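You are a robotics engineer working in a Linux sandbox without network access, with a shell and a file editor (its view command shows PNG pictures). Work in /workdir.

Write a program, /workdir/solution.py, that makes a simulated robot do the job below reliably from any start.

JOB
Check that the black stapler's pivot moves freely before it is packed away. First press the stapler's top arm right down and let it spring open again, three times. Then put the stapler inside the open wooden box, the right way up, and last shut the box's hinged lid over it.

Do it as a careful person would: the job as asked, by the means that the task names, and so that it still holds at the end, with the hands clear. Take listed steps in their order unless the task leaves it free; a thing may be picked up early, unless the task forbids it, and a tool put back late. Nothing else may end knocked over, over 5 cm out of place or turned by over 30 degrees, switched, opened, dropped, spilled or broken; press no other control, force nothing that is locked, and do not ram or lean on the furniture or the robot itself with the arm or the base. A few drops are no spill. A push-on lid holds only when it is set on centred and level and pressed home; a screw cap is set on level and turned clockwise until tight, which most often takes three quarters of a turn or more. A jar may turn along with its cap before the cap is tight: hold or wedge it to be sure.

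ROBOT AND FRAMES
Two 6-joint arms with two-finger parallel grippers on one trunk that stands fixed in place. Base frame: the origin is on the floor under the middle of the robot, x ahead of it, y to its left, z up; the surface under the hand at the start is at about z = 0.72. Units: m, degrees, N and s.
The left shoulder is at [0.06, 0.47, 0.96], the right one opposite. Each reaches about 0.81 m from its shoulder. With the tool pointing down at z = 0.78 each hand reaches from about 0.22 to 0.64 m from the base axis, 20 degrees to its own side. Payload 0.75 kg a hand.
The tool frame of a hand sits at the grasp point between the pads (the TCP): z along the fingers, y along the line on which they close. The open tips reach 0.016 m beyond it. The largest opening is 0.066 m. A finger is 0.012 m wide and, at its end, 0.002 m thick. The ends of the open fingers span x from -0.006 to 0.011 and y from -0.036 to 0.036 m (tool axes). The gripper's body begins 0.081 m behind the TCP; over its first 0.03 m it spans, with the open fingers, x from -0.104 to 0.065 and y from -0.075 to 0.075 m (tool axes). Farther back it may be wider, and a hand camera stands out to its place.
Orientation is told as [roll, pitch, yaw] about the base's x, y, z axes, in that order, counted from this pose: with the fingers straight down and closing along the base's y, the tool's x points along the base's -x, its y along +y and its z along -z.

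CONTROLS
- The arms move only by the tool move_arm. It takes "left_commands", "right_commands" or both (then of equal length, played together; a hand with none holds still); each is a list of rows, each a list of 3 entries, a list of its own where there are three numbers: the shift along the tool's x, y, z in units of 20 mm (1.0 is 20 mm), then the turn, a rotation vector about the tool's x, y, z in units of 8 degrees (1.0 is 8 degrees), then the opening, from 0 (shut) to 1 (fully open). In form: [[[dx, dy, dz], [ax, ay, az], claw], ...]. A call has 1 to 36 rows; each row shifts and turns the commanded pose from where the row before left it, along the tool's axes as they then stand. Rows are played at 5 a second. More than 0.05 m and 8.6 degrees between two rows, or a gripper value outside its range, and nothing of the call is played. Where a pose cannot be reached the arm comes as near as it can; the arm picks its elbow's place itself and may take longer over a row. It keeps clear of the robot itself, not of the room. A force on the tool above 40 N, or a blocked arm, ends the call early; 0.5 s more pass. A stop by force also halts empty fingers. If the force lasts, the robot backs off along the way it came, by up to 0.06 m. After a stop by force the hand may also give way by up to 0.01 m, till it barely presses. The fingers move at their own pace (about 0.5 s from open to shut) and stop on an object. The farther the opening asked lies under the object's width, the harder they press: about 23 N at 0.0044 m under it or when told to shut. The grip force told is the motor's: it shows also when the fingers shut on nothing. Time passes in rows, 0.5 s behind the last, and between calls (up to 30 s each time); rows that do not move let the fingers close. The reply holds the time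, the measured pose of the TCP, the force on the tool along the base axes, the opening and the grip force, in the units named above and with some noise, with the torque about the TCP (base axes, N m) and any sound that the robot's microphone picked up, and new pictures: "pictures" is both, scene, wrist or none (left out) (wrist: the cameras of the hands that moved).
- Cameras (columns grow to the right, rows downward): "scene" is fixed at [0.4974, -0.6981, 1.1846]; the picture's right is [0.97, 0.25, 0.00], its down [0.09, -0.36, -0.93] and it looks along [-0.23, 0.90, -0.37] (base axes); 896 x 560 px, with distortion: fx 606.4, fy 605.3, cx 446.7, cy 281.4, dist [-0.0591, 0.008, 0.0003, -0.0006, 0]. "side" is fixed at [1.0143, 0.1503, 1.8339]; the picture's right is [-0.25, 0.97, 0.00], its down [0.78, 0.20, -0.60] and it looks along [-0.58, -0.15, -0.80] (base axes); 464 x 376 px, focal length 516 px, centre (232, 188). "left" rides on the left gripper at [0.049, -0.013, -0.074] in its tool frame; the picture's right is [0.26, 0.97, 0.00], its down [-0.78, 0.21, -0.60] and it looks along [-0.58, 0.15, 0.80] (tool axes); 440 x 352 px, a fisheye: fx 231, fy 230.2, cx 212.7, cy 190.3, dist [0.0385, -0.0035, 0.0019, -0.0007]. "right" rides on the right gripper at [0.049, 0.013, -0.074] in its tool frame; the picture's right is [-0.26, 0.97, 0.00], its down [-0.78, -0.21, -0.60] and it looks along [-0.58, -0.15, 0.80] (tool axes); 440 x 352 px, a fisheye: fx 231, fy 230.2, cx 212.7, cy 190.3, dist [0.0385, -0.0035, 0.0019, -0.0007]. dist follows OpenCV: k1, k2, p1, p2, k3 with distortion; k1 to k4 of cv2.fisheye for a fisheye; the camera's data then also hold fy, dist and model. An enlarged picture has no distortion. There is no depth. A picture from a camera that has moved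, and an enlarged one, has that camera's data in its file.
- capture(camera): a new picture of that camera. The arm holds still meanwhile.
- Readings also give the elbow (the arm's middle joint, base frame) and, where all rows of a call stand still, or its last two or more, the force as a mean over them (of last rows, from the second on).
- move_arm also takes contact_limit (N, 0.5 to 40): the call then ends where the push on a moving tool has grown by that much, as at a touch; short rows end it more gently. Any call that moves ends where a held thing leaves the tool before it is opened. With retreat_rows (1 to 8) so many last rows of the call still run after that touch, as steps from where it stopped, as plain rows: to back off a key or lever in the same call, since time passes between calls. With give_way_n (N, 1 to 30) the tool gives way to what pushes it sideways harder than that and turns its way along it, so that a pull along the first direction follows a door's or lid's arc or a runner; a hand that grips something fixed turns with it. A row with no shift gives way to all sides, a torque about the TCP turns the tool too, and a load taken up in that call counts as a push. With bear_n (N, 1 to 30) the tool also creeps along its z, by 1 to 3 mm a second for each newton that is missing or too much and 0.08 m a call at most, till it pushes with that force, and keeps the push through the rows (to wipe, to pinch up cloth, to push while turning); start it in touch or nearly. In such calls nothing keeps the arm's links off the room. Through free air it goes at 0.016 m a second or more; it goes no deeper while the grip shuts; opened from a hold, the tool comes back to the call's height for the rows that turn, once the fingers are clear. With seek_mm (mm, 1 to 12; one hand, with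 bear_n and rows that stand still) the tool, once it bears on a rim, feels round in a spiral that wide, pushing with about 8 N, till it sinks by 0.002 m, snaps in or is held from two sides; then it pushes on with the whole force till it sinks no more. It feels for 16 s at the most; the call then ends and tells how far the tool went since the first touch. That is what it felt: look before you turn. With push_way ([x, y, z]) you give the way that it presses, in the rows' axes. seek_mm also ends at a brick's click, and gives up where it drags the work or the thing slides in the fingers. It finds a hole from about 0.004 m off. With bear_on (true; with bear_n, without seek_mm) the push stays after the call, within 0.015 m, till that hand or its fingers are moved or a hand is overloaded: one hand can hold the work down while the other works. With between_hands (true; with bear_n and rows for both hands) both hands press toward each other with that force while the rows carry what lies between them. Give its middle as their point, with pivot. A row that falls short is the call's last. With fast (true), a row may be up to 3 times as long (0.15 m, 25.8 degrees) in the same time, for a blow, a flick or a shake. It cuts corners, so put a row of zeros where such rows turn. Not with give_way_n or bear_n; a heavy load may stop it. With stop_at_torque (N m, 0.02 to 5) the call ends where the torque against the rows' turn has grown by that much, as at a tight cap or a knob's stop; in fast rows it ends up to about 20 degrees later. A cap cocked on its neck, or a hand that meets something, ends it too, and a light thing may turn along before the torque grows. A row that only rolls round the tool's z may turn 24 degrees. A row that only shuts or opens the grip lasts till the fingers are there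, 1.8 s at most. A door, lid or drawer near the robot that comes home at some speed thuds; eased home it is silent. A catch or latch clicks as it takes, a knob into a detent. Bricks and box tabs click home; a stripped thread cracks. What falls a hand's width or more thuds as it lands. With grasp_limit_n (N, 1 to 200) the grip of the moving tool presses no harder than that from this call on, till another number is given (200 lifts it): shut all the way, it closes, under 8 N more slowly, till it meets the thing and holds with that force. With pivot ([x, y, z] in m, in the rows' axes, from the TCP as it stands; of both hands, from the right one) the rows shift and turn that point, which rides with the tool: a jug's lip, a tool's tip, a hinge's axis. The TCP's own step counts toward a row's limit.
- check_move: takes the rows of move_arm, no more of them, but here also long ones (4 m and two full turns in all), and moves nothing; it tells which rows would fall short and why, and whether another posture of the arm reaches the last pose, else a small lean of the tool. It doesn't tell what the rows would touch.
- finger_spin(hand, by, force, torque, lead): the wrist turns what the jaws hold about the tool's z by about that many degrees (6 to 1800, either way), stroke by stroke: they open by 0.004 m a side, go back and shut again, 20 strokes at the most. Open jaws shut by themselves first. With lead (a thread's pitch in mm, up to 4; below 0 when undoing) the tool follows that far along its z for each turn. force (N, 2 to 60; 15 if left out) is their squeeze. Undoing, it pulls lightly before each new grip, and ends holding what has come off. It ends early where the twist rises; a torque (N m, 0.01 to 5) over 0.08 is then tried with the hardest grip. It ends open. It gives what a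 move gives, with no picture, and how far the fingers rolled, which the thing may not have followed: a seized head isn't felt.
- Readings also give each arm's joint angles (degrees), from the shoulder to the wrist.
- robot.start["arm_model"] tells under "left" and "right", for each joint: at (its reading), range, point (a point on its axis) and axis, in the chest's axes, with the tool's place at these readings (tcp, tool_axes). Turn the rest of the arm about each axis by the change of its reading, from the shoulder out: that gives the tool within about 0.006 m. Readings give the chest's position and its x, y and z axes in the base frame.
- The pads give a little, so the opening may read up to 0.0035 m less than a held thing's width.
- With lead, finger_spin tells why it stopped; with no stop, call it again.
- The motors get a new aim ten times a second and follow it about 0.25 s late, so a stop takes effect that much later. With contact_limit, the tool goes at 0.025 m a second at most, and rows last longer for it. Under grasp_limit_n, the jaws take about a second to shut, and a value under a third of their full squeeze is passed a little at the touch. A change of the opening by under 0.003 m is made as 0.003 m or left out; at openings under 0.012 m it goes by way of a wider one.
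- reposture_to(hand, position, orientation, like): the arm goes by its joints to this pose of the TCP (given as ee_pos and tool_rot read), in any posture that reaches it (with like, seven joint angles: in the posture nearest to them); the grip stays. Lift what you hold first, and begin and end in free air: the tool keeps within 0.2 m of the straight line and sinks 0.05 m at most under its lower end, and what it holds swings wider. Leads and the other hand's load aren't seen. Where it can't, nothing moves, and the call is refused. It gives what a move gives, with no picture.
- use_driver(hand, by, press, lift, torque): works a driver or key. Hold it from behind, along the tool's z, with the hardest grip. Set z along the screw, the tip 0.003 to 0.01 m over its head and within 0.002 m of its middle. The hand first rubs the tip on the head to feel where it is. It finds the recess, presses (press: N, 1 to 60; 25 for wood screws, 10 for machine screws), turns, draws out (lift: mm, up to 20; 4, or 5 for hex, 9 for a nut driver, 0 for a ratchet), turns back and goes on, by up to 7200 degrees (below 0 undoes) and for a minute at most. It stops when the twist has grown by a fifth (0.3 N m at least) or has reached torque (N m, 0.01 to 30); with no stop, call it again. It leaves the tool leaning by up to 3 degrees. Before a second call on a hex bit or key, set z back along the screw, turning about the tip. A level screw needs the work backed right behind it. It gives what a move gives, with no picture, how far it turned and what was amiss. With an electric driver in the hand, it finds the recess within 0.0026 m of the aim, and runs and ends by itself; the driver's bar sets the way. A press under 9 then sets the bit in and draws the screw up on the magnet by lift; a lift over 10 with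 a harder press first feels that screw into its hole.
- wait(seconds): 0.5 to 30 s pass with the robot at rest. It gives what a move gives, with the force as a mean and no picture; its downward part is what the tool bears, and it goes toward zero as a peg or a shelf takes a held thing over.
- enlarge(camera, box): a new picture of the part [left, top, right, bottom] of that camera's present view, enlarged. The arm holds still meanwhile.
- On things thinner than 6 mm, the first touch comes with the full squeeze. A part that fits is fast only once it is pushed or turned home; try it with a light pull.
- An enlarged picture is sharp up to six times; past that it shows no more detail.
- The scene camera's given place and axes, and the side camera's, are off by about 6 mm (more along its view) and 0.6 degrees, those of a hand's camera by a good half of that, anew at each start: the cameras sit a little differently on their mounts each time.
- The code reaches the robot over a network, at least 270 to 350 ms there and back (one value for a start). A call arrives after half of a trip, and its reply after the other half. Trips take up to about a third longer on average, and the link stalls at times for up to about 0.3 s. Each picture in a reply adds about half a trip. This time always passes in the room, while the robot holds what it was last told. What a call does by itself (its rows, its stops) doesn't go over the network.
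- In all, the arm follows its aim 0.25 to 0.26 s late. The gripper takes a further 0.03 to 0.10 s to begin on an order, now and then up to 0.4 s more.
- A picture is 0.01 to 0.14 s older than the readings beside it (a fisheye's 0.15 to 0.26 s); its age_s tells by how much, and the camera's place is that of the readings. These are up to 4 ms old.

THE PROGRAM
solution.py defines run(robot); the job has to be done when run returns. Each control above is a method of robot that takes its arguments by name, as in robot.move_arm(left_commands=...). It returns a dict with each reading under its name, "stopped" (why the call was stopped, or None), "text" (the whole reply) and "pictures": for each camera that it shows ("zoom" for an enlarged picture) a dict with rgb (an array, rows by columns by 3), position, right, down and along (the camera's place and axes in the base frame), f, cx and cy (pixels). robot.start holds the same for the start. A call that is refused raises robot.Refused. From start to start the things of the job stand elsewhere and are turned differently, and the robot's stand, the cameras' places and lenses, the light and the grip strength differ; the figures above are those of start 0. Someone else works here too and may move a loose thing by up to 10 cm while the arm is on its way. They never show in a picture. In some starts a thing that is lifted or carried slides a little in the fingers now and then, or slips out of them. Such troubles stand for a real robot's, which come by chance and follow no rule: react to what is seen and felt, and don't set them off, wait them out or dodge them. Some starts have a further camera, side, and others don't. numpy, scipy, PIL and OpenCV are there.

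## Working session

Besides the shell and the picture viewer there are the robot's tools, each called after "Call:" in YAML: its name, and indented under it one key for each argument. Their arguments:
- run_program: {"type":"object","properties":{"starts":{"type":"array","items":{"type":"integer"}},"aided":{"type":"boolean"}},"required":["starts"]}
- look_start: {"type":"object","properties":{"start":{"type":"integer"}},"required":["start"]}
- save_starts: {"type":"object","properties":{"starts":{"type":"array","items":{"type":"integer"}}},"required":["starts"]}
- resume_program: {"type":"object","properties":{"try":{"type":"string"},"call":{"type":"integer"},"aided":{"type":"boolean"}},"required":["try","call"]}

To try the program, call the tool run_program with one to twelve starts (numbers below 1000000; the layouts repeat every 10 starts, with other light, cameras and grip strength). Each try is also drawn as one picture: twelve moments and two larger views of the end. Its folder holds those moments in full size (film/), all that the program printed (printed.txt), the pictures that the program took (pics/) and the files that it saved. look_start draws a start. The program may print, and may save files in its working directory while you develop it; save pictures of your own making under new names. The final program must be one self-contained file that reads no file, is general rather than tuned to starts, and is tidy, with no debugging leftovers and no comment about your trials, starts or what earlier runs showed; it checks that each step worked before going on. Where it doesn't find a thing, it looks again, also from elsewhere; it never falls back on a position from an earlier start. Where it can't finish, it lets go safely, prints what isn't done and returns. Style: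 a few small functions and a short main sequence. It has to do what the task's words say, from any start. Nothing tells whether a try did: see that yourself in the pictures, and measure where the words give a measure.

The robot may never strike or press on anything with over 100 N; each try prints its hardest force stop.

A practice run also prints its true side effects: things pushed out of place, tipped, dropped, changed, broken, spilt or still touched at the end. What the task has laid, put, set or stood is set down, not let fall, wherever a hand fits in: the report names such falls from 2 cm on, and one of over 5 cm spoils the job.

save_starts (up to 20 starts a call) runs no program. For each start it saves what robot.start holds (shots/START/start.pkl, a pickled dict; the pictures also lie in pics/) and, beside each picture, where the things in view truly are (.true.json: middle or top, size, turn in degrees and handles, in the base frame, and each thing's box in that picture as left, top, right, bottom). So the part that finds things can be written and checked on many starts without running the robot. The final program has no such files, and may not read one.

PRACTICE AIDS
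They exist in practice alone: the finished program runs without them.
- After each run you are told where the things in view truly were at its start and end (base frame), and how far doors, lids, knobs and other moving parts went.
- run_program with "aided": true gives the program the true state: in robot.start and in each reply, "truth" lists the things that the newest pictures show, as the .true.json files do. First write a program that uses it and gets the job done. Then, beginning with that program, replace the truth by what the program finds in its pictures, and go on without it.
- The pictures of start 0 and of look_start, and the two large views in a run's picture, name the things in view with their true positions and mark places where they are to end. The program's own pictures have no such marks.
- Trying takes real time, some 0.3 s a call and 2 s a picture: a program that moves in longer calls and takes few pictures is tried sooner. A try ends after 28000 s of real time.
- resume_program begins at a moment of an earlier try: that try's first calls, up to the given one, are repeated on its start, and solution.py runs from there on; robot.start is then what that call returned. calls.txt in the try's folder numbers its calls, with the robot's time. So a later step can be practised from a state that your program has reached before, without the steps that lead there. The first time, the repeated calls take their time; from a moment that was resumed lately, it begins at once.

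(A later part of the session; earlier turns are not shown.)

```bash
cd /workdir; cat dev/p1_geometry.py dev/p2_vision.py
```

```text
"""Work the stapler's arm three times, put the stapler in the box and shut the lid.

Stapler and box are found by matching their outlines to the pictures. Every look
through a hand camera also tells how far that hand truly is from its readings,
and the next moves are corrected by it. Poses are 4x4 matrices in the base frame.
"""
import contextlib
import itertools

import cv2
import numpy as np
from scipy import ndimage
from scipy.spatial import ConvexHull
from scipy.spatial.transform import Rotation

TABLE = 0.72
CLUTTER = TABLE + 0.05  # other things on the table stay under this height
DEG = np.pi / 180
RANDOM = np.random.default_rng(0)


class Trouble(Exception):
    """A step did not go as planned, and may be tried again."""


class Shifted(Trouble):
    """A thing was found elsewhere than expected."""


class Impasse(Exception):
    """The job cannot go on."""


# ---------------------------------------------------------------- geometry

def frame(position=(0, 0, 0), turn=(0, 0, 0)):
    """Pose(s) from a position and [roll, pitch, yaw] in degrees."""
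    position, turn = np.broadcast_arrays(np.asarray(position, float), np.asarray(turn, float))
    pose = np.tile(np.eye(4), position.shape[:-1] + (1, 1))
    rotation = Rotation.from_euler("xyz", turn.reshape(-1, 3).copy(), degrees=True)
    pose[..., :3, :3] = rotation.as_matrix().reshape(position.shape + (3,))
    pose[..., :3, 3] = position
    return pose


def twist(motion, centre):
    """Pose(s) that turn by motion[:3] about centre and shift by motion[3:]."""
    pose = np.tile(np.eye(4), motion.shape[:-1] + (1, 1))
    rotation = Rotation.from_rotvec(motion[..., :3].reshape(-1, 3))
    pose[..., :3, :3] = rotation.as_matrix().reshape(motion.shape[:-1] + (3, 3))
    pose[..., :3, 3] = centre - (pose[..., :3, :3] @ centre[..., None])[..., 0] + motion[..., 3:]
    return pose


def untwist(pose, centre):
    return np.r_[Rotation.from_matrix(pose[:3, :3]).as_rotvec(), place(pose, centre[None])[0] - centre]


def place(pose, points):
    return points @ pose[..., :3, :3].swapaxes(-1, -2) + pose[..., None, :3, 3]


def local(pose, points):
    return (points - pose[..., None, :3, 3]) @ pose[..., :3, :3]


def length(vectors):
    return np.linalg.norm(vectors, axis=-1)


def unit(vectors):
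    return vectors / (length(vectors)[..., None] + 1e-12)


def angle(first, second):
    return np.arccos(np.clip(np.sum(first * second, axis=-1), -1, 1)) / DEG


def raised(poses, height):
    return frame((0, 0, height)) @ poses


def grid(*axes):
    return np.array(list(itertools.product(*axes)), float)


def cuboid(low, high, pose=np.eye(4)):
    """A solid, as the pose of its middle and its half sizes."""
    low, high = np.array(low), np.array(high)
    return pose @ frame((low + high) / 2), (high - low) / 2


def hidden(points, eye, solids):
    """Which points lie behind one of the solids, seen from eye."""
    result = np.zeros(len(points), bool)
    for pose, half in solids:
        start, core = local(pose, points), half - 0.0007
        ray = local(pose, eye[None]) - start + 1e-9
        a, b = (-core - start) / ray, (core - start) / ray
        enter, leave = np.minimum(a, b).max(1), np.maximum(a, b).min(1)
        result |= (enter < leave) & (leave > 0) & (enter < 1)
    return result


def distance(points, solids):
    """Signed distance from each point to the nearest solid."""
    nearest = np.ones(points.shape[:-1])
    for pose, half in solids:
        gap = np.abs(local(pose, points)) - half
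        outside = np.linalg.norm(np.maximum(gap, 0), axis=-1)
        nearest = np.minimum(nearest, outside + np.minimum(gap.max(-1), 0))
    return nearest


UP = np.array([0.0, 0, 1])
DOWN = frame(turn=(0, 180, 0))
SHELF = cuboid((-0.22, -0.62, 0.78), (0.168, 0.62, 0.833))
HAND_EYE = np.array([(0.049, 0, -0.074)])
OPEN, FINGER_BALLS = 0.066, 28


def hand_balls(opening):
    """Balls (x, y, z, radius) that fill the hand, in its tool frame; the fingers come first."""
    balls = []
    for side, depth in itertools.product((-1, 1), (0, 0.008, 0.018, 0.03, 0.044, 0.058, 0.072)):
        radius = min(0.002 + 0.17 * depth, 0.011)
        spread = np.interp(depth, (0, 0.058, 0.072), (0.004, 0.018, 0.012))
        y = side * (opening / 2 + 0.08 * depth + radius)
        balls += [(0.002 - 0.05 * depth + x, y, 0.015 - depth, radius) for x in (-spread, spread)]
    balls += [(x, y, -0.08, 0.017) for x in (-0.016, 0.012) for y in np.linspace(-0.06, 0.06, 7)]
    balls += [(0.052, y, -0.078, 0.014) for y in (-0.012, 0.012)]
    balls += [(-0.094, 0, -0.118, 0.03), (-0.05, 0, -0.125, 0.02)]
    balls += [(0, 0, z, 0.035) for z in (-0.115, -0.155, -0.2)]
    return np.array(balls)


# ---------------------------------------------------------------- shapes

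BLACK, ORANGE, BRIGHT, BARE = range(4)  # what marks the inner side of an outline, and bare table


def edge_points(solid, spacing=0.007):
    """Rows of point and direction along a cuboid's edges."""
    pose, half = solid
    rows = []
    for axis, corner in itertools.product(range(3), grid((-1, 1), (-1, 1))):
        count = int(2 * half[axis] / spacing)
        for along in (np.arange(count) + 0.5) / max(count, 1) * 2 - 1:
            rows.append(np.r_[place(pose, half[None] * np.insert(corner, axis, along))[0], pose[:3, axis]])
    return np.array(rows)


class Box:
    """The box stands on its origin; x points from the hinge to the front."""
    OUTER, INNER = (0.0692, 0.104), (0.0622, 0.0975)
    RIM, FLOOR = 0.067, 0.0065
    LID_LENGTH, LID_OPEN = 0.14, 104

    def __init__(self, lid_angle=LID_OPEN):
        self.lid_angle, self.outlines = lid_angle, {}
        (x, y), (inner_x, inner_y) = self.OUTER, self.INNER
        lid = cuboid((0.003, -0.1047, 0.0004), (self.LID_LENGTH, 0.1047, 0.0066), self.lid_frame(lid_angle))
        self.lid = [lid, cuboid((0.11, -0.011, 0.008), (0.132, 0.011, 0.033), self.lid_frame(lid_angle))]
        self.body = [cuboid((-x, -y, 0), (x, y, self.FLOOR)),
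                     cuboid((-x, -y, 0), (-inner_x, y, self.RIM)), cuboid((inner_x, -y, 0), (x, y, self.RIM)),
                     cuboid((-x, -y, 0), (x, -inner_y, self.RIM)), cuboid((-x, inner_y, 0), (x, y, self.RIM))]
        self.solids = self.body + self.lid
        self.hull = [cuboid((-x, -y, 0.0007), (x, y, self.RIM)), lid]
        self.edges = np.vstack([edge_points(solid) for solid in self.hull])
        self.hull.append(cuboid((-0.076, -y, 0.064), (-0.066, y, 0.073)))
        self.mouth = edge_points(cuboid((-inner_x, -inner_y, 0), (inner_x, inner_y, self.RIM)))
        self.mouth = self.mouth[self.mouth[:, 2] > self.RIM - 0.001]

    @staticmethod
    def lid_frame(degrees):
        """On the hinge; x runs along the lid and z out of its top."""
        return frame((-0.0705, 0, 0.068), (0, -degrees, 0))

    def outline(self, eye):
        """Rows of point, outward normal and cue: the silhouette, and the rim's inner edge."""
        points, tangents = self.edges[:, :3], self.edges[:, 3:]
        normals = unit(np.cross(tangents, points - eye))
        left, right = (hidden(eye + 5 * (points + side * normals - eye), eye, self.hull) for side in (-0.0016, 0.0016))
        silhouette = np.column_stack([points, normals * np.where(left, 1, -1)[:, None], np.full(len(points), ORANGE)])
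        points, tangents = self.mouth[:, :3], self.mouth[:, 3:]
        normals = unit(np.cross(tangents, points - eye))
        inward = np.cross(tangents, np.cross(tangents, points * (1, 1, 0)))
        normals *= np.sign(np.sum(normals * inward, axis=1))[:, None]
        rim = np.column_stack([points, normals, np.full(len(points), BRIGHT)])
        return np.vstack([silhouette[left != right], rim[~hidden(points, eye, self.lid)]])


class Stapler:
    """The stapler stands on its origin; x points from the nose to the hinge.

    With a roll of -90, 90 or 180 degrees it lies on a side or on its back instead.
    """
    HINGE, TRAVEL = np.array([0.059, 0, 0.024]), 9
    BALANCE = 0.009  # the x of its centre of mass; held elsewhere, it is apt to swing in the fingers
    # Sections of the top arm when open: x, half width, underside, top.
    ARM = np.array([(-0.067, 0.009, 0.046, 0.056), (-0.064, 0.014, 0.044, 0.058),
                    (-0.057, 0.016, 0.0425, 0.059), (-0.027, 0.0167, 0.039, 0.059),
                    (0.002, 0.0168, 0.036, 0.0566), (0.032, 0.0165, 0.033, 0.0516),
                    (0.061, 0.016, 0.0295, 0.044), (0.068, 0.0137, 0.0295, 0.0416),
                    (0.0713, 0.009, 0.031, 0.04)])

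    BALLS = np.vstack([grid(np.linspace(-0.067, 0.067, 5), (-0.011, 0.011), [0.008], [0.008]),
                       grid((-0.056, 0, 0.056), [0], [0.04], [0.018])])

    def __init__(self, pressed=0, roll=0):
        self.roll, self.outlines = roll, {}
        rest = (frame((0.008, 0, 0.0565), (180, 11, 0)) if roll == 180
                else frame((0, 0.028 * np.sign(roll), 0.018 * bool(roll)), (roll, 0, 0)))
        swing = twist(np.array([0, -pressed * DEG, 0, 0, 0, 0]), self.HINGE)
        arm = [(x, sign * y, z) for x, half, low, top in self.ARM for sign in (-1, 1)
               for y, z in ((half - 0.003, low), (half, low + 0.003), (half, top - 0.0048),
                            (half - 0.003, top - 0.0025), (0.4 * half, top))]
        corner = [(0.064 + 0.01 * np.cos(a), 0.0078 + 0.01 * np.sin(a)) for a in np.linspace(0, np.pi / 2, 4)]
        base = [(i * x, j * y, z) for x, y in corner for i, j, z in grid((-1, 1), (-1, 1), (0.001, 0.007))]
        self.parts = [place(rest @ swing, np.array(arm)), place(rest, np.array(base)),
                      place(rest, grid((0.043, 0.068), (-0.012, 0.012), (0.007, 0.032)))]
        self.magazine = cuboid((-0.068, -0.011, 0.015), (0.044, 0.011, 0.025),
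                               rest @ twist(np.array([0, (self.TRAVEL - pressed) * DEG, 0, 0, 0, 0]), self.HINGE))
        self.solids = [cuboid((-0.075, -0.019, 0), (0.075, 0.019, 0.059), rest)]

    def outline(self, eye):
        """Rows of point, outward normal and cue, round the black parts as eye sees them."""
        middle = self.solids[0][0][:3, 3]
        axes = np.linalg.svd(unit(middle - eye)[None])[2]

        def flat(points):
            offset = (points - eye) @ axes.T
            return offset[:, 1:] / np.maximum(np.abs(offset[:, :1]), 0.02) * length(middle - eye)

        hulls = [part[cv2.convexHull(flat(part).astype(np.float32), returnPoints=False)[:, 0]]
                 for part in self.parts]
        rows = []
        for hull in hulls:
            loop = np.vstack([hull, hull[:1]])
            run = np.r_[0, np.cumsum(np.linalg.norm(np.diff(flat(loop), axis=0), axis=1))]
            at = np.arange(0, run[-1], 0.004)
            spots = np.column_stack([np.interp(at, run, column) for column in loop.T])
            normal = unit(np.cross(np.diff(loop, axis=0)[np.searchsorted(run, at, "right") - 1], spots - eye))
            normal *= np.sign(np.sum(normal * (spots - hull.mean(0)), axis=1))[:, None]
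            beyond = spots + 0.002 * normal
            free = ~hidden(beyond, eye, [self.magazine])
            for other in hulls:
                polygon = flat(other).astype(np.float32)
                free &= [cv2.pointPolygonTest(polygon, (u, v), False) < 0 for u, v in flat(beyond)]
            rows.append(np.column_stack([spots, normal, np.full(len(spots), BLACK)])[free])
        return np.vstack(rows)


BOX, SHUT_BOX = Box(), Box(0)
STAPLER, PRESSED_STAPLER = Stapler(), Stapler(Stapler.TRAVEL)
TOPPLED_STAPLERS = [Stapler(roll=roll) for roll in (-90, 90, 180)]


# ---------------------------------------------------------------- vision

def colour_cues(rgb):
    """Per pixel, how far from BLACK, ORANGE, BRIGHT and BARE it is (0 to 1), judged against the table."""
    red, green, blue = cv2.split(cv2.GaussianBlur(rgb.astype(np.float32), (0, 0), 0.7))
    wood = np.minimum(red, 1.25 * green) - 0.8 * blue
    wood /= max(np.percentile(wood, 90), 10)
    lit, tint = wood >= min(0.7, wood.max()), np.log((green + 6) / (blue + 6))
    hue = np.log((red + 3) / (green + 3)) - 0.17 * np.minimum(tint, np.median(tint[lit]) + 0.55)
    orange = np.clip((hue - np.percentile(hue[lit], 30)) / 0.07, 0, 1) * np.clip(5 * wood - 0.75, 0, 1)
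    foreign = np.max([1 - wood, 6 * np.abs(hue - np.median(hue[lit])), 2.5 * (np.median(tint[lit]) - tint)], axis=0)
    cues = [wood / 0.75, 1 - orange, 1.5 - 1.7 * green / np.median(green[lit]), foreign]
    return np.clip(np.dstack(cues), 0, 1).astype(np.float32)


class Picture:
    """A picture with its camera. Balls (x, y, z, radius) cover the robot; arm carries the camera."""

    def __init__(self, data, balls, arm=None):
        self.data, self.arm, self.colours = data, arm, colour_cues(data["rgb"])
        self.eye, self.axes = np.array(data["position"]), np.array([data["right"], data["down"], data["along"]])
        # The camera may be off by doubt (three turns about pivot, three shifts), and most likely is by bias.
        self.pivot, self.doubt, self.bias = self.eye, np.repeat((0.6 * DEG, 0.006), 3), np.zeros(6)
        if arm:
            correction = raised(arm.pose, arm.eye_lift) @ np.linalg.inv(arm.reading)
            self.shift(correction)
            self.pivot, self.doubt, self.bias = arm.pose[:3, 3], arm.doubt, 0.15 * untwist(correction, arm.pose[:3, 3])
        self.covered = np.zeros(data["rgb"].shape[:2], np.uint8)
        balls = balls[(balls[:, :3] - self.eye) @ self.axes[2] > balls[:, 3]]
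        for u, v, ball in zip(*self.project(balls[:, :3]), balls):
            cv2.circle(self.covered, (int(u), int(v)), int(data["f"] * ball[3] / length(ball[:3] - self.eye)), 1, -1)
        self.blur = self.blurred = None

    def shift(self, correction):
        self.eye, self.axes = place(correction, self.eye[None])[0], self.axes @ correction[:3, :3].T

    def cues(self, blur):
        if blur != self.blur:
            self.blur, self.blurred = blur, cv2.GaussianBlur(self.colours, (0, 0), blur)
            self.blurred[self.covered > 0] = np.nan
        return self.blurred

    def project(self, points):
        x, y, z = np.moveaxis(((points - self.eye) @ self.axes.T).astype(np.float32), -1, 0)
        k = [float(value) for value in self.data.get("dist", (0, 0, 0, 0))]
        radius = np.hypot(x, y) + 1e-9
        fisheye = self.data.get("model") == "fisheye"
        slope = np.arctan2(radius, z) if fisheye else np.minimum(radius / np.maximum(z, 1e-6), 2)
        square = slope ** 2
        bend = k[0] + square * (k[1] + (square * (k[2] + square * k[3]) if fisheye else 0))
        scale = slope * (1 + square * bend) / radius
        return (self.data["cx"] + self.data["f"] * x * scale,
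                self.data["cy"] + self.data.get("fy", self.data["f"]) * y * scale)

    def sample(self, points, cue, blur=0.1):
        if not len(points):
            return np.zeros(points.shape[:-1])
        u, v = (np.float32(a).reshape(len(points), -1) for a in self.project(points))
        found = cv2.remap(self.cues(blur), u, v, cv2.INTER_LINEAR, borderValue=(np.nan,) * 4)
        return np.choose(np.int8(cue), np.moveaxis(found.reshape(*points.shape[:-1], 4), -1, 0))

    def shows(self, points, solids=()):
        """Which points are in the frame, and hidden neither by the robot nor by the solids."""
        ahead = unit(points - self.eye) @ self.axes[2] > 0.5
        return ahead & np.isfinite(self.sample(points, BLACK)) & ~hidden(points, self.eye, [SHELF, *solids])

    def profiles(self, shape, pose, offsets, solids=()):
        """The shape's visible outline, its normals, and the edge strength at offsets across it."""
        outline = shape.outline(local(pose, self.eye[None])[0])
        outline = outline[self.shows(place(pose, outline[:, :3]), solids)]
        points, normals = place(pose, outline[:, :3]), outline[:, 3:6] @ pose[:3, :3].T
        gap = np.maximum(1.3 * np.linalg.norm(points - self.eye, axis=1, keepdims=True) / self.data["f"], 0.001)
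        along = np.cross(normals, unit(points - self.eye)) * gap
        inner, outer = (np.mean([self.sample((points + shift * along)[:, None]
                                             + (offsets + side)[..., None] * normals[:, None], outline[:, 6:])
                                 for shift in (-1, 0, 1)], axis=0) for side in (-gap, gap))
        return points, normals, edge_strength(inner, outer)


def edge_strength(inner, outer):
    step = np.maximum(outer - inner, 0)
    return np.nan_to_num(step ** 2 / (step ** 2 + 0.25 ** 2) * np.clip(2 - 2 * inner, 0, 1))


def rate(shape, poses, picture, gap):
    """Rough outline scores of many poses, tolerant by gap."""
    eyes = local(poses, picture.eye[None])[:, 0]
    size = 1.2 ** np.round(np.log(np.median(np.linalg.norm(eyes, axis=1))) / np.log(1.2))
    keys, index = np.unique(np.round(unit(eyes) * 6).astype(int), axis=0, return_inverse=True)
    for key in map(tuple, keys):
        if (key, size) not in shape.outlines:
            outline = np.vstack([shape.outline(unit(np.array(key) + 0.01) * size), np.zeros(7)])
            shape.outlines[key, size] = outline[np.linspace(0, len(outline) - 2, 64).astype(int)]
    table = np.array([shape.outlines[tuple(key), size] for key in keys])
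    blur = round(max(0.1, 0.3 * gap * picture.data["f"] / size), 1)
    scores = []
    for start in range(0, len(poses), 1000):
        some, outline = poses[start:start + 1000], table[index.ravel()[start:start + 1000]]
        inner, outer = (picture.sample(place(some, outline[..., :3] + side * outline[..., 3:6]), outline[..., 6], blur)
                        for side in (-gap, gap))
        scores.append(edge_strength(inner, outer).mean(1))
    return np.concatenate(scores)


def jitter(poses, doubt, centres):
    """The poses, each turned about its centre and shifted at random."""
    noise = RANDOM.normal(size=(len(poses), 6)) * doubt
    return twist(noise, centres) @ poses


def sift(shape, poses, picture, count):
    """Climbs from many poses to the few distinct ones that suit the picture best."""
    for gap, keep in ((0.008, 150), (0.005, 100), (0.003, 60), (0.002, 40)):
        best = poses[np.argsort(-rate(shape, poses, picture, gap))[:keep]]
        copies = np.repeat(best, 12, axis=0)
        middles = copies[:, :3, 3] + (0, 0, 0.04)
        poses = np.vstack([best, jitter(copies, gap * np.array([*picture.doubt[:2] * 40, 4, 0.4, 0.4, 0.1]), middles)])
    found = []
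    while len(best) and len(found) < count:
        found.append(best[0])
        best = best[np.linalg.norm((best - best[0])[:, :3] * (0.07, 0, 0, 1), axis=(1, 2)) > 0.008]
    return found


class Match:
    """A shape's pose, fitted near a guess, along with each camera's own error.

    doubt is how far off the guess may be (three turns, three shifts); solids may hide the shape.
    """

    def __init__(self, shape, guess, pictures, doubt, solids=()):
        self.shape, self.guess, self.pictures, self.solids = shape, guess, pictures, solids
        self.prior = np.concatenate([doubt] + [picture.doubt for picture in pictures]) ** -2.0
        self.bias = np.array([np.zeros(6)] + [picture.bias for picture in pictures])
        self.state = self.bias.copy()
        for index, picture in enumerate(pictures):
            poses = jitter(jitter(np.tile(guess, (1500, 1, 1)), doubt, guess[:3, 3]), picture.doubt, picture.pivot)
            error = sift(shape, poses, picture, 1)[0] @ np.linalg.inv(guess)
            self.state[index + 1] = untwist(error, picture.pivot)
        for width in (0.008, 0.006, 0.005, 0.004, 0.003):
            self.improve(width)
        self.pose = twist(self.state[0], guess[:3, 3]) @ guess
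        strengths = [picture.profiles(shape, self.as_seen(index), np.array([-0.0007, 0, 0.0007]), solids)[2].max(1)
                     for index, picture in enumerate(pictures)]
        self.counts = np.array([len(strength) for strength in strengths])
        self.scores = np.array([strength.sum() for strength in strengths]) / (self.counts + 5)
        self.score = self.scores @ self.counts / (self.counts.sum() + 1)
        self.evidence = np.sum((self.scores - 0.3) * self.counts) - 0.3 * np.sum(self.prior * self.surprise ** 2)

    @property
    def surprise(self):
        return (self.state - self.bias).ravel()

    @property
    def convincing(self):
        in_shade = self.pose[2, 3] > TABLE + Box.FLOOR / 2  # on the box's floor, outlines are faint
        return self.counts.sum() > 45 and self.score > (0.25 if in_shade else 0.5)

    def as_seen(self, index):
        """The pose where that picture's stated camera sees the shape."""
        return (twist(self.state[index + 1], self.pictures[index].pivot)
                @ twist(self.state[0], self.guess[:3, 3]) @ self.guess)

    def improve(self, width):
        offsets = np.linspace(-width, width, 25)
        slopes, strengths = [], []
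        for index, picture in enumerate(self.pictures):
            points, normals, strength = picture.profiles(self.shape, self.as_seen(index), offsets, self.solids)
            slope = np.zeros((len(points), len(self.state), 6))
            for slot, centre in ((0, self.guess[:3, 3]), (index + 1, picture.pivot)):
                slope[:, slot] = np.hstack([np.cross(points - centre, normals), normals])
            slopes.append(slope.reshape(len(points), self.state.size))
            strengths.append(strength ** 3)
        slope, strength, step = np.vstack(slopes), np.vstack(strengths), np.zeros(self.state.size)
        for spread in width * np.array([0.6, 0.5, 0.4, 0.35, 0.3, 0.3]):
            votes = strength * np.exp(-0.5 * ((offsets - (slope @ step)[:, None]) / spread) ** 2) + 1e-9
            target, weight = votes @ offsets / votes.sum(1), votes.max(1) / (votes.max(1) + 0.1) / spread ** 2
            step = np.linalg.solve(slope.T * weight @ slope + np.diag(self.prior),
                                   slope.T * weight @ target - self.prior * self.surprise)
        self.state += step.reshape(-1, 6)


def upright(pose, spots):
    """The pose, set level at the height of the nearest spot."""
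    height = spots[length((spots - pose[:3, 3])[:, :2]).argmin(), 2]
    return frame((*pose[:2, 3], height), (0, 0, np.arctan2(pose[1, 0], pose[0, 0]) / DEG))


def apart(pose, other):
    """How far apart two poses put a thing of the stapler's length."""
    return length(place(pose, np.eye(3) * 0.075) - place(other, np.eye(3) * 0.075)).max(-1)


def guesses(shape, pictures, spots, solids, known):
    """Poses near the spots, other than the known ones, at which some picture seems to show the shape standing."""
    found = []
    for picture in pictures:
        seen = spots[picture.shows(spots + 0.05 * UP, solids)]
        if len(seen):
            poses = frame(seen[:, None], grid([0], [0], range(0, 360, 12))).reshape(-1, 4, 4)
            for pose in (upright(pose, spots) for pose in sift(shape, poses, picture, 3)):
                if all(apart(pose, other) > 0.017 for other in known + found):
                    found.append(pose)
    return found
```

```bash
cd /workdir; cat dev/p3_arm.py dev/p4_plan.py
```

```text
# ---------------------------------------------------------------- arms

class Arm:
    """One arm: what it can reach, and moves to true poses in spite of its soft joints."""
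    LINK, HAND, SPAN = 0.303, 0.2, 0.594
    SAG = 0.022  # how far a rising hand trails its command
    BUMP = 12  # a push from below that the joints' friction does not explain

    def __init__(self, robot, side):
        self.robot, self.side = robot, side
        self.shoulder = np.array([0.06, 0.47 if side == "left" else -0.47, 0.96])
        self.error = np.zeros(6)  # true pose against read pose, in the wrist's axes
        self.eye_lift = 0  # how much higher than stated the hand's camera seems to sit
        self.doubt = np.repeat((3 * DEG, 0.005), 3)
        self.read(robot.start)
        self.command, self.opening = self.reading, OPEN
        self.load = None  # pose of the held stapler in the tool frame
        self.edges = None  # rows of outward normal and offset, of the table as far as it was seen

    def read(self, reply):
        self.reading = frame(reply[self.side + "_ee_pos"], reply[self.side + "_tool_rot"]) @ DOWN
        self.width, self.push = reply[self.side + "_grip_width"], reply[self.side + "_ft_force"][2]

    def posture(self, position, pointing):
        """Elbow, wrist, and the tool's axes when the wrist is not rolled."""
        wrist = position - self.HAND * pointing
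        out = wrist - self.shoulder
        bend = np.sqrt(np.maximum(self.LINK ** 2 - length(out) ** 2 / 4, 0))
        elbow = self.shoulder + out / 2 + bend[..., None] * unit(np.cross(out, np.cross(UP, out)))
        across = unit(np.cross(wrist - elbow, pointing))
        return elbow, wrist, np.stack([np.cross(across, pointing), across, pointing], -1)

    def axes(self, poses):
        return self.posture(poses[..., :3, 3], poses[..., :3, 2])[2]

    def roll(self, poses):
        turn = self.axes(poses).swapaxes(-1, -2) @ poses[..., :3, :3]
        return np.arctan2(turn[..., 1, 0], turn[..., 0, 0]) / DEG

    def corrected(self, poses, sign=1):
        """The true poses for read ones; with sign -1, the other way round."""
        motion = sign * self.error.reshape(2, 3) @ self.axes(poses).swapaxes(-1, -2)
        return twist(motion.reshape(poses.shape[:-2] + (6,)), poses[..., :3, 3]) @ poses

    @property
    def pose(self):
        return self.corrected(self.reading)

    @property
    def lag(self):
        """How far the command is ahead of the hand."""
        return untwist(self.command @ np.linalg.inv(self.reading), self.reading[:3, 3])

    def learn(self, seen_error):
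        """Takes in that the hand's camera saw things turned and shifted by that much.

        The readings tell the hand's height better than a picture does, so that part is laid to the camera.
        """
        self.error -= (np.r_[seen_error[:5], 0].reshape(2, 3) @ self.axes(self.reading)).ravel()
        self.eye_lift -= seen_error[5]
        self.doubt = np.maximum(0.6 * self.doubt, np.repeat((1.5 * DEG, 0.003), 3))

    def balls(self, poses, opening, load=None):
        """Centres and radii of balls that fill hand, load and arm at these poses."""
        hand = hand_balls(opening)
        if load is not None:
            hand = np.vstack([hand, np.column_stack([place(load, Stapler.BALLS[:, :3]), Stapler.BALLS[:, 3]])])
        elbow, wrist, _ = self.posture(poses[..., :3, 3], poses[..., :3, 2])
        links = [end + np.linspace(0.2, 1, 6)[:, None] * (elbow[..., None, :] - end)
                 for end in (wrist[..., None, :], self.shoulder)]
        return np.concatenate([place(poses, hand[:, :3]), *links], -2), np.r_[hand[:, 3], [0.035] * 12]

    def strain(self, poses):
        """How near the poses lie to the joints' limits; over 1 is too near."""
        poses = self.corrected(poses, -1)
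        elbow, wrist, axes = self.posture(poses[..., :3, 3], poses[..., :3, 2])
        span, sideways = length(wrist - self.shoulder), unit(np.cross(UP, wrist - self.shoulder))
        pitch = angle(unit(wrist - elbow), poses[..., :3, 2])
        degrees = np.min([pitch - 15, 121 - pitch, 95 - angle(sideways, axes[..., 1]),
                          166 - np.abs(self.roll(poses))], axis=0)
        droop = angle(unit(elbow - self.shoulder), UP)
        return (np.exp((span - self.SPAN) / 0.011) + np.exp((0.22 - span) / 0.02) + np.exp(-degrees / 4)
                + np.exp((droop - 81) / 1.2))

    def risk(self, poses, solids, opening=OPEN, load=None, skip=0, room=0.007):
        """Strain, plus how near the hand (from ball skip on) comes to things; over 1 is too near."""
        centres, radii = self.balls(poses, opening, load)
        gaps = distance(centres[..., skip:-6, :], [SHELF, *solids]) - radii[skip:-6]
        body = slice(FINGER_BALLS, len(hand_balls(opening)))
        headroom = centres[..., body, 2] - radii[body] - CLUTTER
        return self.strain(poses) + np.exp((room - np.minimum(gaps.min(-1), headroom.min(-1))) / 0.008)

    def way(self, knots, goal, count):
        """Poses along straight legs through the knots; the hand leans out to keep the elbow bent."""
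        ends = np.array([self.pose, goal])
        run = np.r_[0, np.cumsum(length(np.diff(knots, axis=0)) + 1e-6)]
        steps = np.linspace(0, run[-1], count)
        position = np.column_stack([np.interp(steps, run, column) for column in knots.T])
        blend = np.interp(steps, run[[1, -2]], (0, 1))
        pointing = unit(ends[0, :3, 2] + blend[:, None] * (ends[1] - ends[0])[:3, 2])
        spans = length(ends[:, :3, 3] - self.HAND * ends[:, :3, 2] - self.shoulder)
        limit = np.maximum(np.maximum(spans[0] - 0.2 * steps, spans[1] - 0.2 * steps[::-1]), self.SPAN - 0.045)
        for _ in range(12):
            out = position - self.HAND * pointing - self.shoulder
            pointing = unit(position - self.shoulder - unit(out) * np.minimum(length(out), limit)[:, None])
        poses = frame(position, np.outer(np.interp(blend, (0, 1), self.roll(ends)), UP))
        poses[:, :3, :3] = self.posture(position, pointing)[2] @ poses[:, :3, :3]
        return poses

    def route(self, goal, solids):
        """The knots of a short way that keeps well clear of the solids; a load stays low and over the table."""
        start, end = self.pose[:3, 3], goal[:3, 3]
        aside, best = unit(np.cross(UP, end - start)), (np.inf, None)
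        heights, detours = (0, 0.88, 0.92, 0.97, 1.02, 1.06), (0, -0.05, 0.05, -0.09, 0.09, -0.14, 0.14, -0.2, 0.2)
        for height, detour in grid(heights, detours):
            first, last = (np.r_[point[:2], max(point[2], height)] for point in (start, end + 0.015 * UP))
            for share in (0.5,) if detour == 0 else (0.25, 0.5, 0.75):
                knots = np.array([start, first, first + share * (last - first) + detour * aside, last, end])
                cost = length(np.diff(knots, axis=0)).sum()
                if self.load is not None:
                    cost += 3 * last[2] + 12 * max((self.edges @ np.r_[knots[2, :2], 1]).max() + 0.05, 0)
                if cost < best[0]:
                    risks = self.risk(self.way(knots, goal, 30), solids, self.width, self.load, room=0.022)
                    cost += np.maximum(risks - np.linspace(risks[0], risks[-1], 30), 0).max() + 0.3 * risks.mean()
                    best = min(best, (cost, knots), key=lambda entry: entry[0])
        return best[1]

    def play(self, poses, openings, step=0.03):
        """Commands the poses in turn, in rows no longer than step; tells why the arm was stopped, if it was."""
        rows = []
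        for pose, opening in zip(poses, np.broadcast_to(openings, len(poses))):
            turn = Rotation.from_matrix(self.command[:3, :3].T @ pose[:3, :3]).as_rotvec()
            shift = local(self.command, pose[None, :3, 3])[0]
            count = int(max(length(shift) / step, length(turn) / (8 * DEG))) + 1
            rows += [[(Rotation.from_rotvec(-turn * index / count).apply(shift) / count / 0.02).tolist(),
                      (turn / count / (8 * DEG)).tolist(), float(opening / OPEN)] for index in range(count)]
            self.command, self.opening = pose, opening
        for first in range(0, len(rows), 36):
            reply = self.robot.move_arm(**{self.side + "_commands": rows[first:first + 36]}, pictures="none")
            self.read(reply)
            if reply["stopped"] or "out of reach" in reply["text"]:
                self.command = self.reading
                return reply["stopped"] or "a pose was out of reach"
        return None

    def move(self, poses, opening=None, step=0.012, lead=np.zeros(6), touching=False):
        """Goes through true poses, with the commands ahead of them by lead."""
        aims = [twist(lead, pose[:3, 3]) @ self.corrected(pose, -1) for pose in poses]
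        reason = self.play(aims, self.opening if opening is None else opening, step)
        if self.load is not None and self.width < 0.003:
            self.load = None
            raise Trouble("the stapler slipped out of the fingers")
        if reason:
            raise Trouble(f"the {self.side} arm was stopped: {reason}")
        if self.push > self.BUMP and not touching:
            raise Trouble(f"the {self.side} hand met something")

    def settle(self, goal, within=0.003, touching=False):
        """Goes to a goal close by, down in short steps, and makes up for what the hand falls short."""
        for _ in range(4 + int(max((self.pose - goal)[2, 3], 0) / 0.013)):
            off = (self.pose - goal)[:3, 3]
            if length(off * (1, 1, 1 if off[2] > 0 else 0.5)) < within and apart(self.pose, goal) < 3 * within:
                return
            lead = self.lag * (off[2] * self.lag[5] < 2e-5)
            self.move([raised(goal, max(off[2] - 0.013, 0))], lead=lead, touching=touching)

    def feel(self, goal, depth, force, hard=False):
        """Creeps down, to depth under the goal at most, till the push has grown by force; tells whether it has.

        With hard, it goes on till the hand also stands still.
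        """
        lead, free = self.lag, max(self.push, 4)
        for height in np.arange((self.pose - goal)[2, 3] - 0.0035, -depth - 0.025, -0.0035):
            before = self.pose[2, 3]
            self.move([raised(goal, height)], lead=lead, touching=True)
            if self.push > free + force and not (hard and self.pose[2, 3] < before - 0.0015):
                return True
            if self.pose[2, 3] < goal[2, 3] - depth:
                break
        return False

    def lift(self, height):
        self.move([raised(self.pose, height + self.SAG)])

    def travel(self, goal, solids, opening=None):
        """Goes through free air to about the goal."""
        knots, step = self.route(goal, solids), 0.03 if self.load is None else 0.02
        turn = np.ptp(self.roll(np.array([self.pose, goal])))
        poses = self.way(knots, goal, int(length(np.diff(knots, axis=0)).sum() / step + turn / 8) + 3)
        poses[1:, 2, 3] += np.where(np.diff(poses[:, 2, 3]) > 0.002, self.SAG, 0.01)
        self.move([*poses[1:-1], goal], opening, 0.04)

    def grip(self, opening):
        self.play([self.command] * 2, opening)


# ---------------------------------------------------------------- plans

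HOVER = 0.085  # how far above its goal the hand stops to look
WIDE, LET_GO = 0.058, 0.045  # the openings that go down over the stapler, and that free it
SAFE = 3  # the highest risk that a plan may run


def placed(solids, pose):
    return [(pose @ solid, half) for solid, half in solids]


def cheapest(options, costs, risks):
    """(cost, option) for the best of the options; the cost is infinite where none is safe."""
    totals = np.where(risks < SAFE, costs + risks, np.inf)
    return totals.min(), options[totals.argmin()]


def column_risk(arm, poses, solids, opening, room=0.012):
    """The risk of coming straight down to the poses from the height of a look."""
    column = np.array([raised(poses, height) for height in (0, HOVER / 4, HOVER / 2, HOVER)])
    risks = arm.strain(column).max(0)
    near = risks < SAFE
    risks[near] = arm.risk(column[:, near], solids, opening, room=room).max(0)
    return risks


def lift_risk(stapler_poses, solids):
    """The risk that the stapler itself meets the solids on its way straight up."""
    balls = np.vstack([Stapler.BALLS + (0, 0, height, 0) for height in np.arange(0.03, 0.19, 0.02)])
    return np.exp((0.007 - (distance(place(stapler_poses, balls[:, :3]), solids) - balls[:, 3]).min(-1)) / 0.008)


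def plan_press(arm, stapler_pose, solids):
    """(cost, hand pose in the stapler's frame) for the fingertips on the front of its top arm."""
    pitch, yaw = grid(range(-35, 36, 5), range(0, 360, 15)).T
    poses = frame((-0.046, 0, 0.059), np.column_stack([0 * pitch, pitch, yaw])) @ DOWN
    poses = poses @ frame(np.column_stack([np.clip(pitch / 3000, -0.005, 0.005) - 0.002, 0 * pitch, 0 * pitch - 0.016]))
    costs = 0.1 * (pitch / 30) ** 2 + 0.5 * np.sin(yaw * DEG) ** 2 + apart(stapler_pose @ poses, arm.pose) / 2
    risks = np.maximum(column_risk(arm, stapler_pose @ poses, solids, OPEN),
                       arm.risk(raised(stapler_pose @ poses, -0.02), solids, 0.01))
    return cheapest(poses, costs, risks)


def plan_roll(arm, stapler_pose, roll, solids):
    """(cost, hand poses in the toppled stapler's frame) that bear on its base and roll it on by a quarter turn."""
    sides, edge, height, tipping = ((-1, 1), 0.007, 0.055, 35) if roll == 180 else ([np.sign(roll)], 0.028, 0.037, 60)
    side, lean, pitch, flip = grid(sides, range(-10, 41, 10), range(-30, 31, 10), (-90, 90)).T
    arc = place(frame((Stapler.BALANCE, edge, 0), np.outer(np.linspace(0, -tipping, 5), (1, 0, 0))),
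                np.array([[0, -0.004, height]]))[:, 0]
    tips = np.vstack([arc, arc[-1] + (0, 0.045, 0)]) * np.column_stack([side ** 2, side, side ** 2])[:, None]
    hands = frame(turn=np.column_stack([-side * lean, pitch, 0 * lean])) @ frame(turn=np.outer(flip, UP)) @ DOWN
    poses = frame(tips) @ (hands @ frame((-0.002, 0, -0.016)))[:, None]
    risks = np.maximum(column_risk(arm, stapler_pose @ poses[:, 0], solids, OPEN),
                       column_risk(arm, stapler_pose @ poses[:, -1], solids, 0.01))
    return cheapest(poses, 0.3 * ((lean - 10) / 20) ** 2 + 0.2 * (pitch / 30) ** 2, risks)


def grips(places=(-0.012, 0, 0.012), leans=(0,)):
    """Hand poses in the stapler's frame, at those places from its balance, and how awkward each is."""
    along, lean, pitch, flip = grid(places, leans, range(-35, 36, 5), (0, 180)).T
    poses = frame(np.outer(along + Stapler.BALANCE, (1, 0, -0.12)) + (0, 0, 0.045), np.outer(lean, (1, 0, 0)))
    poses = poses @ frame(turn=np.outer(pitch, (0, 1, 0))) @ frame(turn=np.outer(flip, UP)) @ DOWN
    return poses, 0.1 * (pitch / 30) ** 2 + 0.7 * (along != 0) + 0.04 * abs(lean)


def plan_grip(arm, stapler_pose, box_pose, *choices):
    """(cost, grip) for getting hold of the stapler, whatever comes after."""
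    poses, costs = grips(*choices)
    return cheapest(poses, costs, column_risk(arm, stapler_pose @ poses, placed(BOX.solids, box_pose), WIDE))


def plan_tow(arm, stapler_pose, box_pose):
    """(cost, grip) for getting hold of the stapler in any way that will do to slide it."""
    return plan_grip(arm, stapler_pose, box_pose, (-0.065, -0.035, 0, 0.025, 0.047), (-25, -12, 0, 12, 25))


def plan_berth(arm, box_pose, grip):
    """(cost, the stapler's pose) for putting it into the box with that grip."""
    x, y, tilt, yaw, flip = grid((0, 0.01, 0.02), (-0.008, 0, 0.008), (-7, 0, 7), range(-16, 17, 8), (-90, 90)).T
    poses = frame(np.column_stack([x, y, Box.FLOOR + 0.001 * np.abs(tilt)]), np.column_stack([0 * x, tilt, yaw + flip]))
    gaps = distance(place(poses, Stapler.BALLS[:, :3]), BOX.body[1:]) - Stapler.BALLS[:, 3]
    costs, hands = np.exp((0.007 - gaps.min(1)) / 0.008) + 0.04 * np.abs(tilt), box_pose @ poses @ grip
    if arm.load is not None:
        costs += 3 * apart(raised(hands, HOVER), arm.pose)
    return cheapest(box_pose @ poses, costs, column_risk(arm, hands, placed(BOX.solids, box_pose), LET_GO, 0.007))


def plan_pick(arm, stapler_pose, box_pose):
    """(cost, grip) for taking the stapler, if possible so that it can go straight into the box."""
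    poses, costs = grips()
    risks = column_risk(arm, stapler_pose @ poses, placed(BOX.solids, box_pose), WIDE)
    best = np.argsort(costs + risks)[:60]
    onward = [min(plan_berth(arm, box_pose, poses[index])[0], SAFE) if risks[index] < SAFE else 0 for index in best]
    return cheapest(poses[best], costs[best] + onward + apart(stapler_pose @ poses[best], arm.pose) / 2, risks[best])


def onward_costs(spots, box_pose, arms):
    """What it would cost one of the arms to take the stapler from each of these poses to the box."""
    solids, costs = placed(BOX.solids, box_pose), np.full(len(spots), 3.0 * SAFE)
    for arm, grip in itertools.product(arms, grips([0])[0]):
        berth_cost = min(plan_berth(arm, box_pose, grip)[0], SAFE)
        costs = np.minimum(costs, berth_cost + 2 * column_risk(arm, spots @ grip, solids, WIDE))
    return costs + 2 * lift_risk(spots, solids)


def plan_drag(arm, stapler_pose, box_pose, taken, arms):
    """(cost, shift) for sliding the gripped stapler into the open, clear of the taken points."""
    bearing, far = grid(range(0, 360, 15), (0.05, 0.08, 0.11, 0.14)).T
    ways = frame(np.linspace(0.2, 1, 5)[:, None, None] * frame(turn=np.outer(bearing, UP))[:, :3, 0] * far[:, None])
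    taken = taken[distance(taken, placed(STAPLER.solids, stapler_pose)) > 0.02]
    solid, half = STAPLER.solids[0]
    crowd = [np.sum(distance(taken, [(way @ stapler_pose @ solid, half)]).min(0) < 0.01) for way in ways.swapaxes(0, 1)]
    costs = 0.05 * np.array(crowd) + 5 * far + onward_costs(ways[-1] @ stapler_pose, box_pose, arms)
    risks = arm.risk(ways @ arm.pose, placed(BOX.solids, box_pose), arm.width, np.linalg.inv(arm.pose) @ stapler_pose)
    return cheapest(ways[-1], costs, risks.max(0))


def plan_rest(arm, box_pose, taken, arms):
    """(cost, pose) for setting the held stapler on the table, clear of the taken points.

    If it has swung too far in the fingers to be set level, it is set on one end, as flat as can be.
    """
    spots = frame(grid(np.arange(0.25, 0.6, 0.04), np.arange(-0.4, 0.4, 0.04), [TABLE])[:, None],
                  grid([0], [0], range(0, 360, 20))).reshape(-1, 4, 4)
    spots = spots[[distance(taken, placed(STAPLER.solids, spot)).min() > 0.03 for spot in spots]]
    if not len(spots):
        return np.inf, None
    costs = onward_costs(spots, box_pose, arms) + 2 * apart(raised(spots, HOVER), arm.pose @ arm.load)
    for tilt in sorted(range(-60, 61, 10), key=abs):
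        poses = spots @ twist(np.array([0, tilt * DEG, 0, 0, 0, 0]), np.array([0.073 * np.sign(tilt), 0, 0]))
        risks = column_risk(arm, poses @ np.linalg.inv(arm.load), placed(BOX.solids, box_pose), LET_GO)
        if risks.min() < 1:
            break
    return cheapest(poses, costs, 2 * risks)


LID_ANGLES = np.array([104, 90, 75, 60, 45, 30, 20, 12, 5])
LID_OPENINGS = np.interp(LID_ANGLES, (18, 50, 80, 104), (OPEN, 0.04, 0.04, OPEN))


def lid_sweeps():
    """Ways in the box's frame that take the lid's edge between the fingers from open to shut.

    Each has two poses that lead in, one for each of LID_ANGLES, and one that slides the finger out.
    """
    along, first, last, slant, flip = grid((-0.075, -0.045, 0.045, 0.075), (-10, 5, 20, 32), (20, 35, 50, 62),
                                           range(-45, 46, 15), (-90, 90)).T[..., None]
    lean = last + (first - last) * LID_ANGLES / Box.LID_OPEN
    hand = frame(turn=np.stack(np.broadcast_arrays(slant, lean, 0), -1)) @ frame(turn=flip[..., None] * UP) @ DOWN
    skew = (lean + LID_ANGLES - 90) * DEG
    tip = np.broadcast_arrays(0.12 - LID_OPENINGS * np.maximum(np.sin(skew), 0), along,
                              -LID_OPENINGS / 2 * np.cos(skew) * LID_ANGLES / Box.LID_OPEN)
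    lids = np.array([Box.lid_frame(degrees) for degrees in LID_ANGLES])
    forward = hand[..., :3, 1] * np.sign(hand[..., :1, 1])
    hand[..., :3, 3] = (place(lids, np.stack(tip, -1)[..., None, :])[..., 0, :]
                        - forward * LID_OPENINGS[:, None] / 2 - 0.016 * hand[..., :3, 2])
    lead_in = frame(unit(UP - hand[:, :1, :3, 2]) * [[0.06], [0.03]]) @ hand[:, :1]
    slide_out = frame((0.04, 0, 0.008)) @ hand[:, -1:]
    costs = (0.1 * (slant / 30) ** 2 + 0.2 * ((last - 60) / 20) ** 2 + 0.05 * ((first - 5) / 20) ** 2
             + 0.05 * (along / 0.075) ** 2)
    return np.concatenate([lead_in, hand, slide_out], 1), costs[:, 0]


def plan_lid(arm, box_pose):
    """(cost, sweep in the box's frame) for shutting the lid."""
    sweeps, costs = lid_sweeps()
    best = np.argsort(costs + arm.strain(box_pose @ sweeps).max(1))[:200]
    poses, lids = box_pose @ sweeps[best], box_pose @ np.array([Box(degrees).lid[0][0] for degrees in LID_ANGLES])
    risks = np.maximum(
        arm.risk(poses[:, :3], placed(BOX.solids, box_pose), room=0).max(1),
        arm.risk(poses[:, 2:-1], placed(BOX.body, box_pose) + [(lids, BOX.lid[0][1])], skip=FINGER_BALLS).max(1))
    return cheapest(sweeps[best], costs[best] + np.minimum(arm.risk(poses[:, -1], [], skip=FINGER_BALLS), 1), risks)


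def plan_view(arm, point, solids, facing=None):
    """(cost, pose) for a look at the point through the hand's camera; low and square to facing, if given."""
    bearing, away = grid(range(0, 360, 20), (0.08, 0.13, 0.18)).T
    poses = (frame((*point[:2], 1.0 if facing is None else 0.93), np.outer(bearing, UP))
             @ frame(np.outer(away, (-1, 0, 0)), (0, -12, 0)) @ DOWN)
    costs = np.array([2.0 * hidden(point[None], eye, [SHELF, *solids])[0] for eye in place(poses, HAND_EYE)[:, 0]])
    if facing is not None:
        costs += np.abs(poses[:, :3, 0] @ facing) - 3 * away
    return cheapest(poses, costs, arm.risk(poses, solids, load=arm.load, room=0.025))
```

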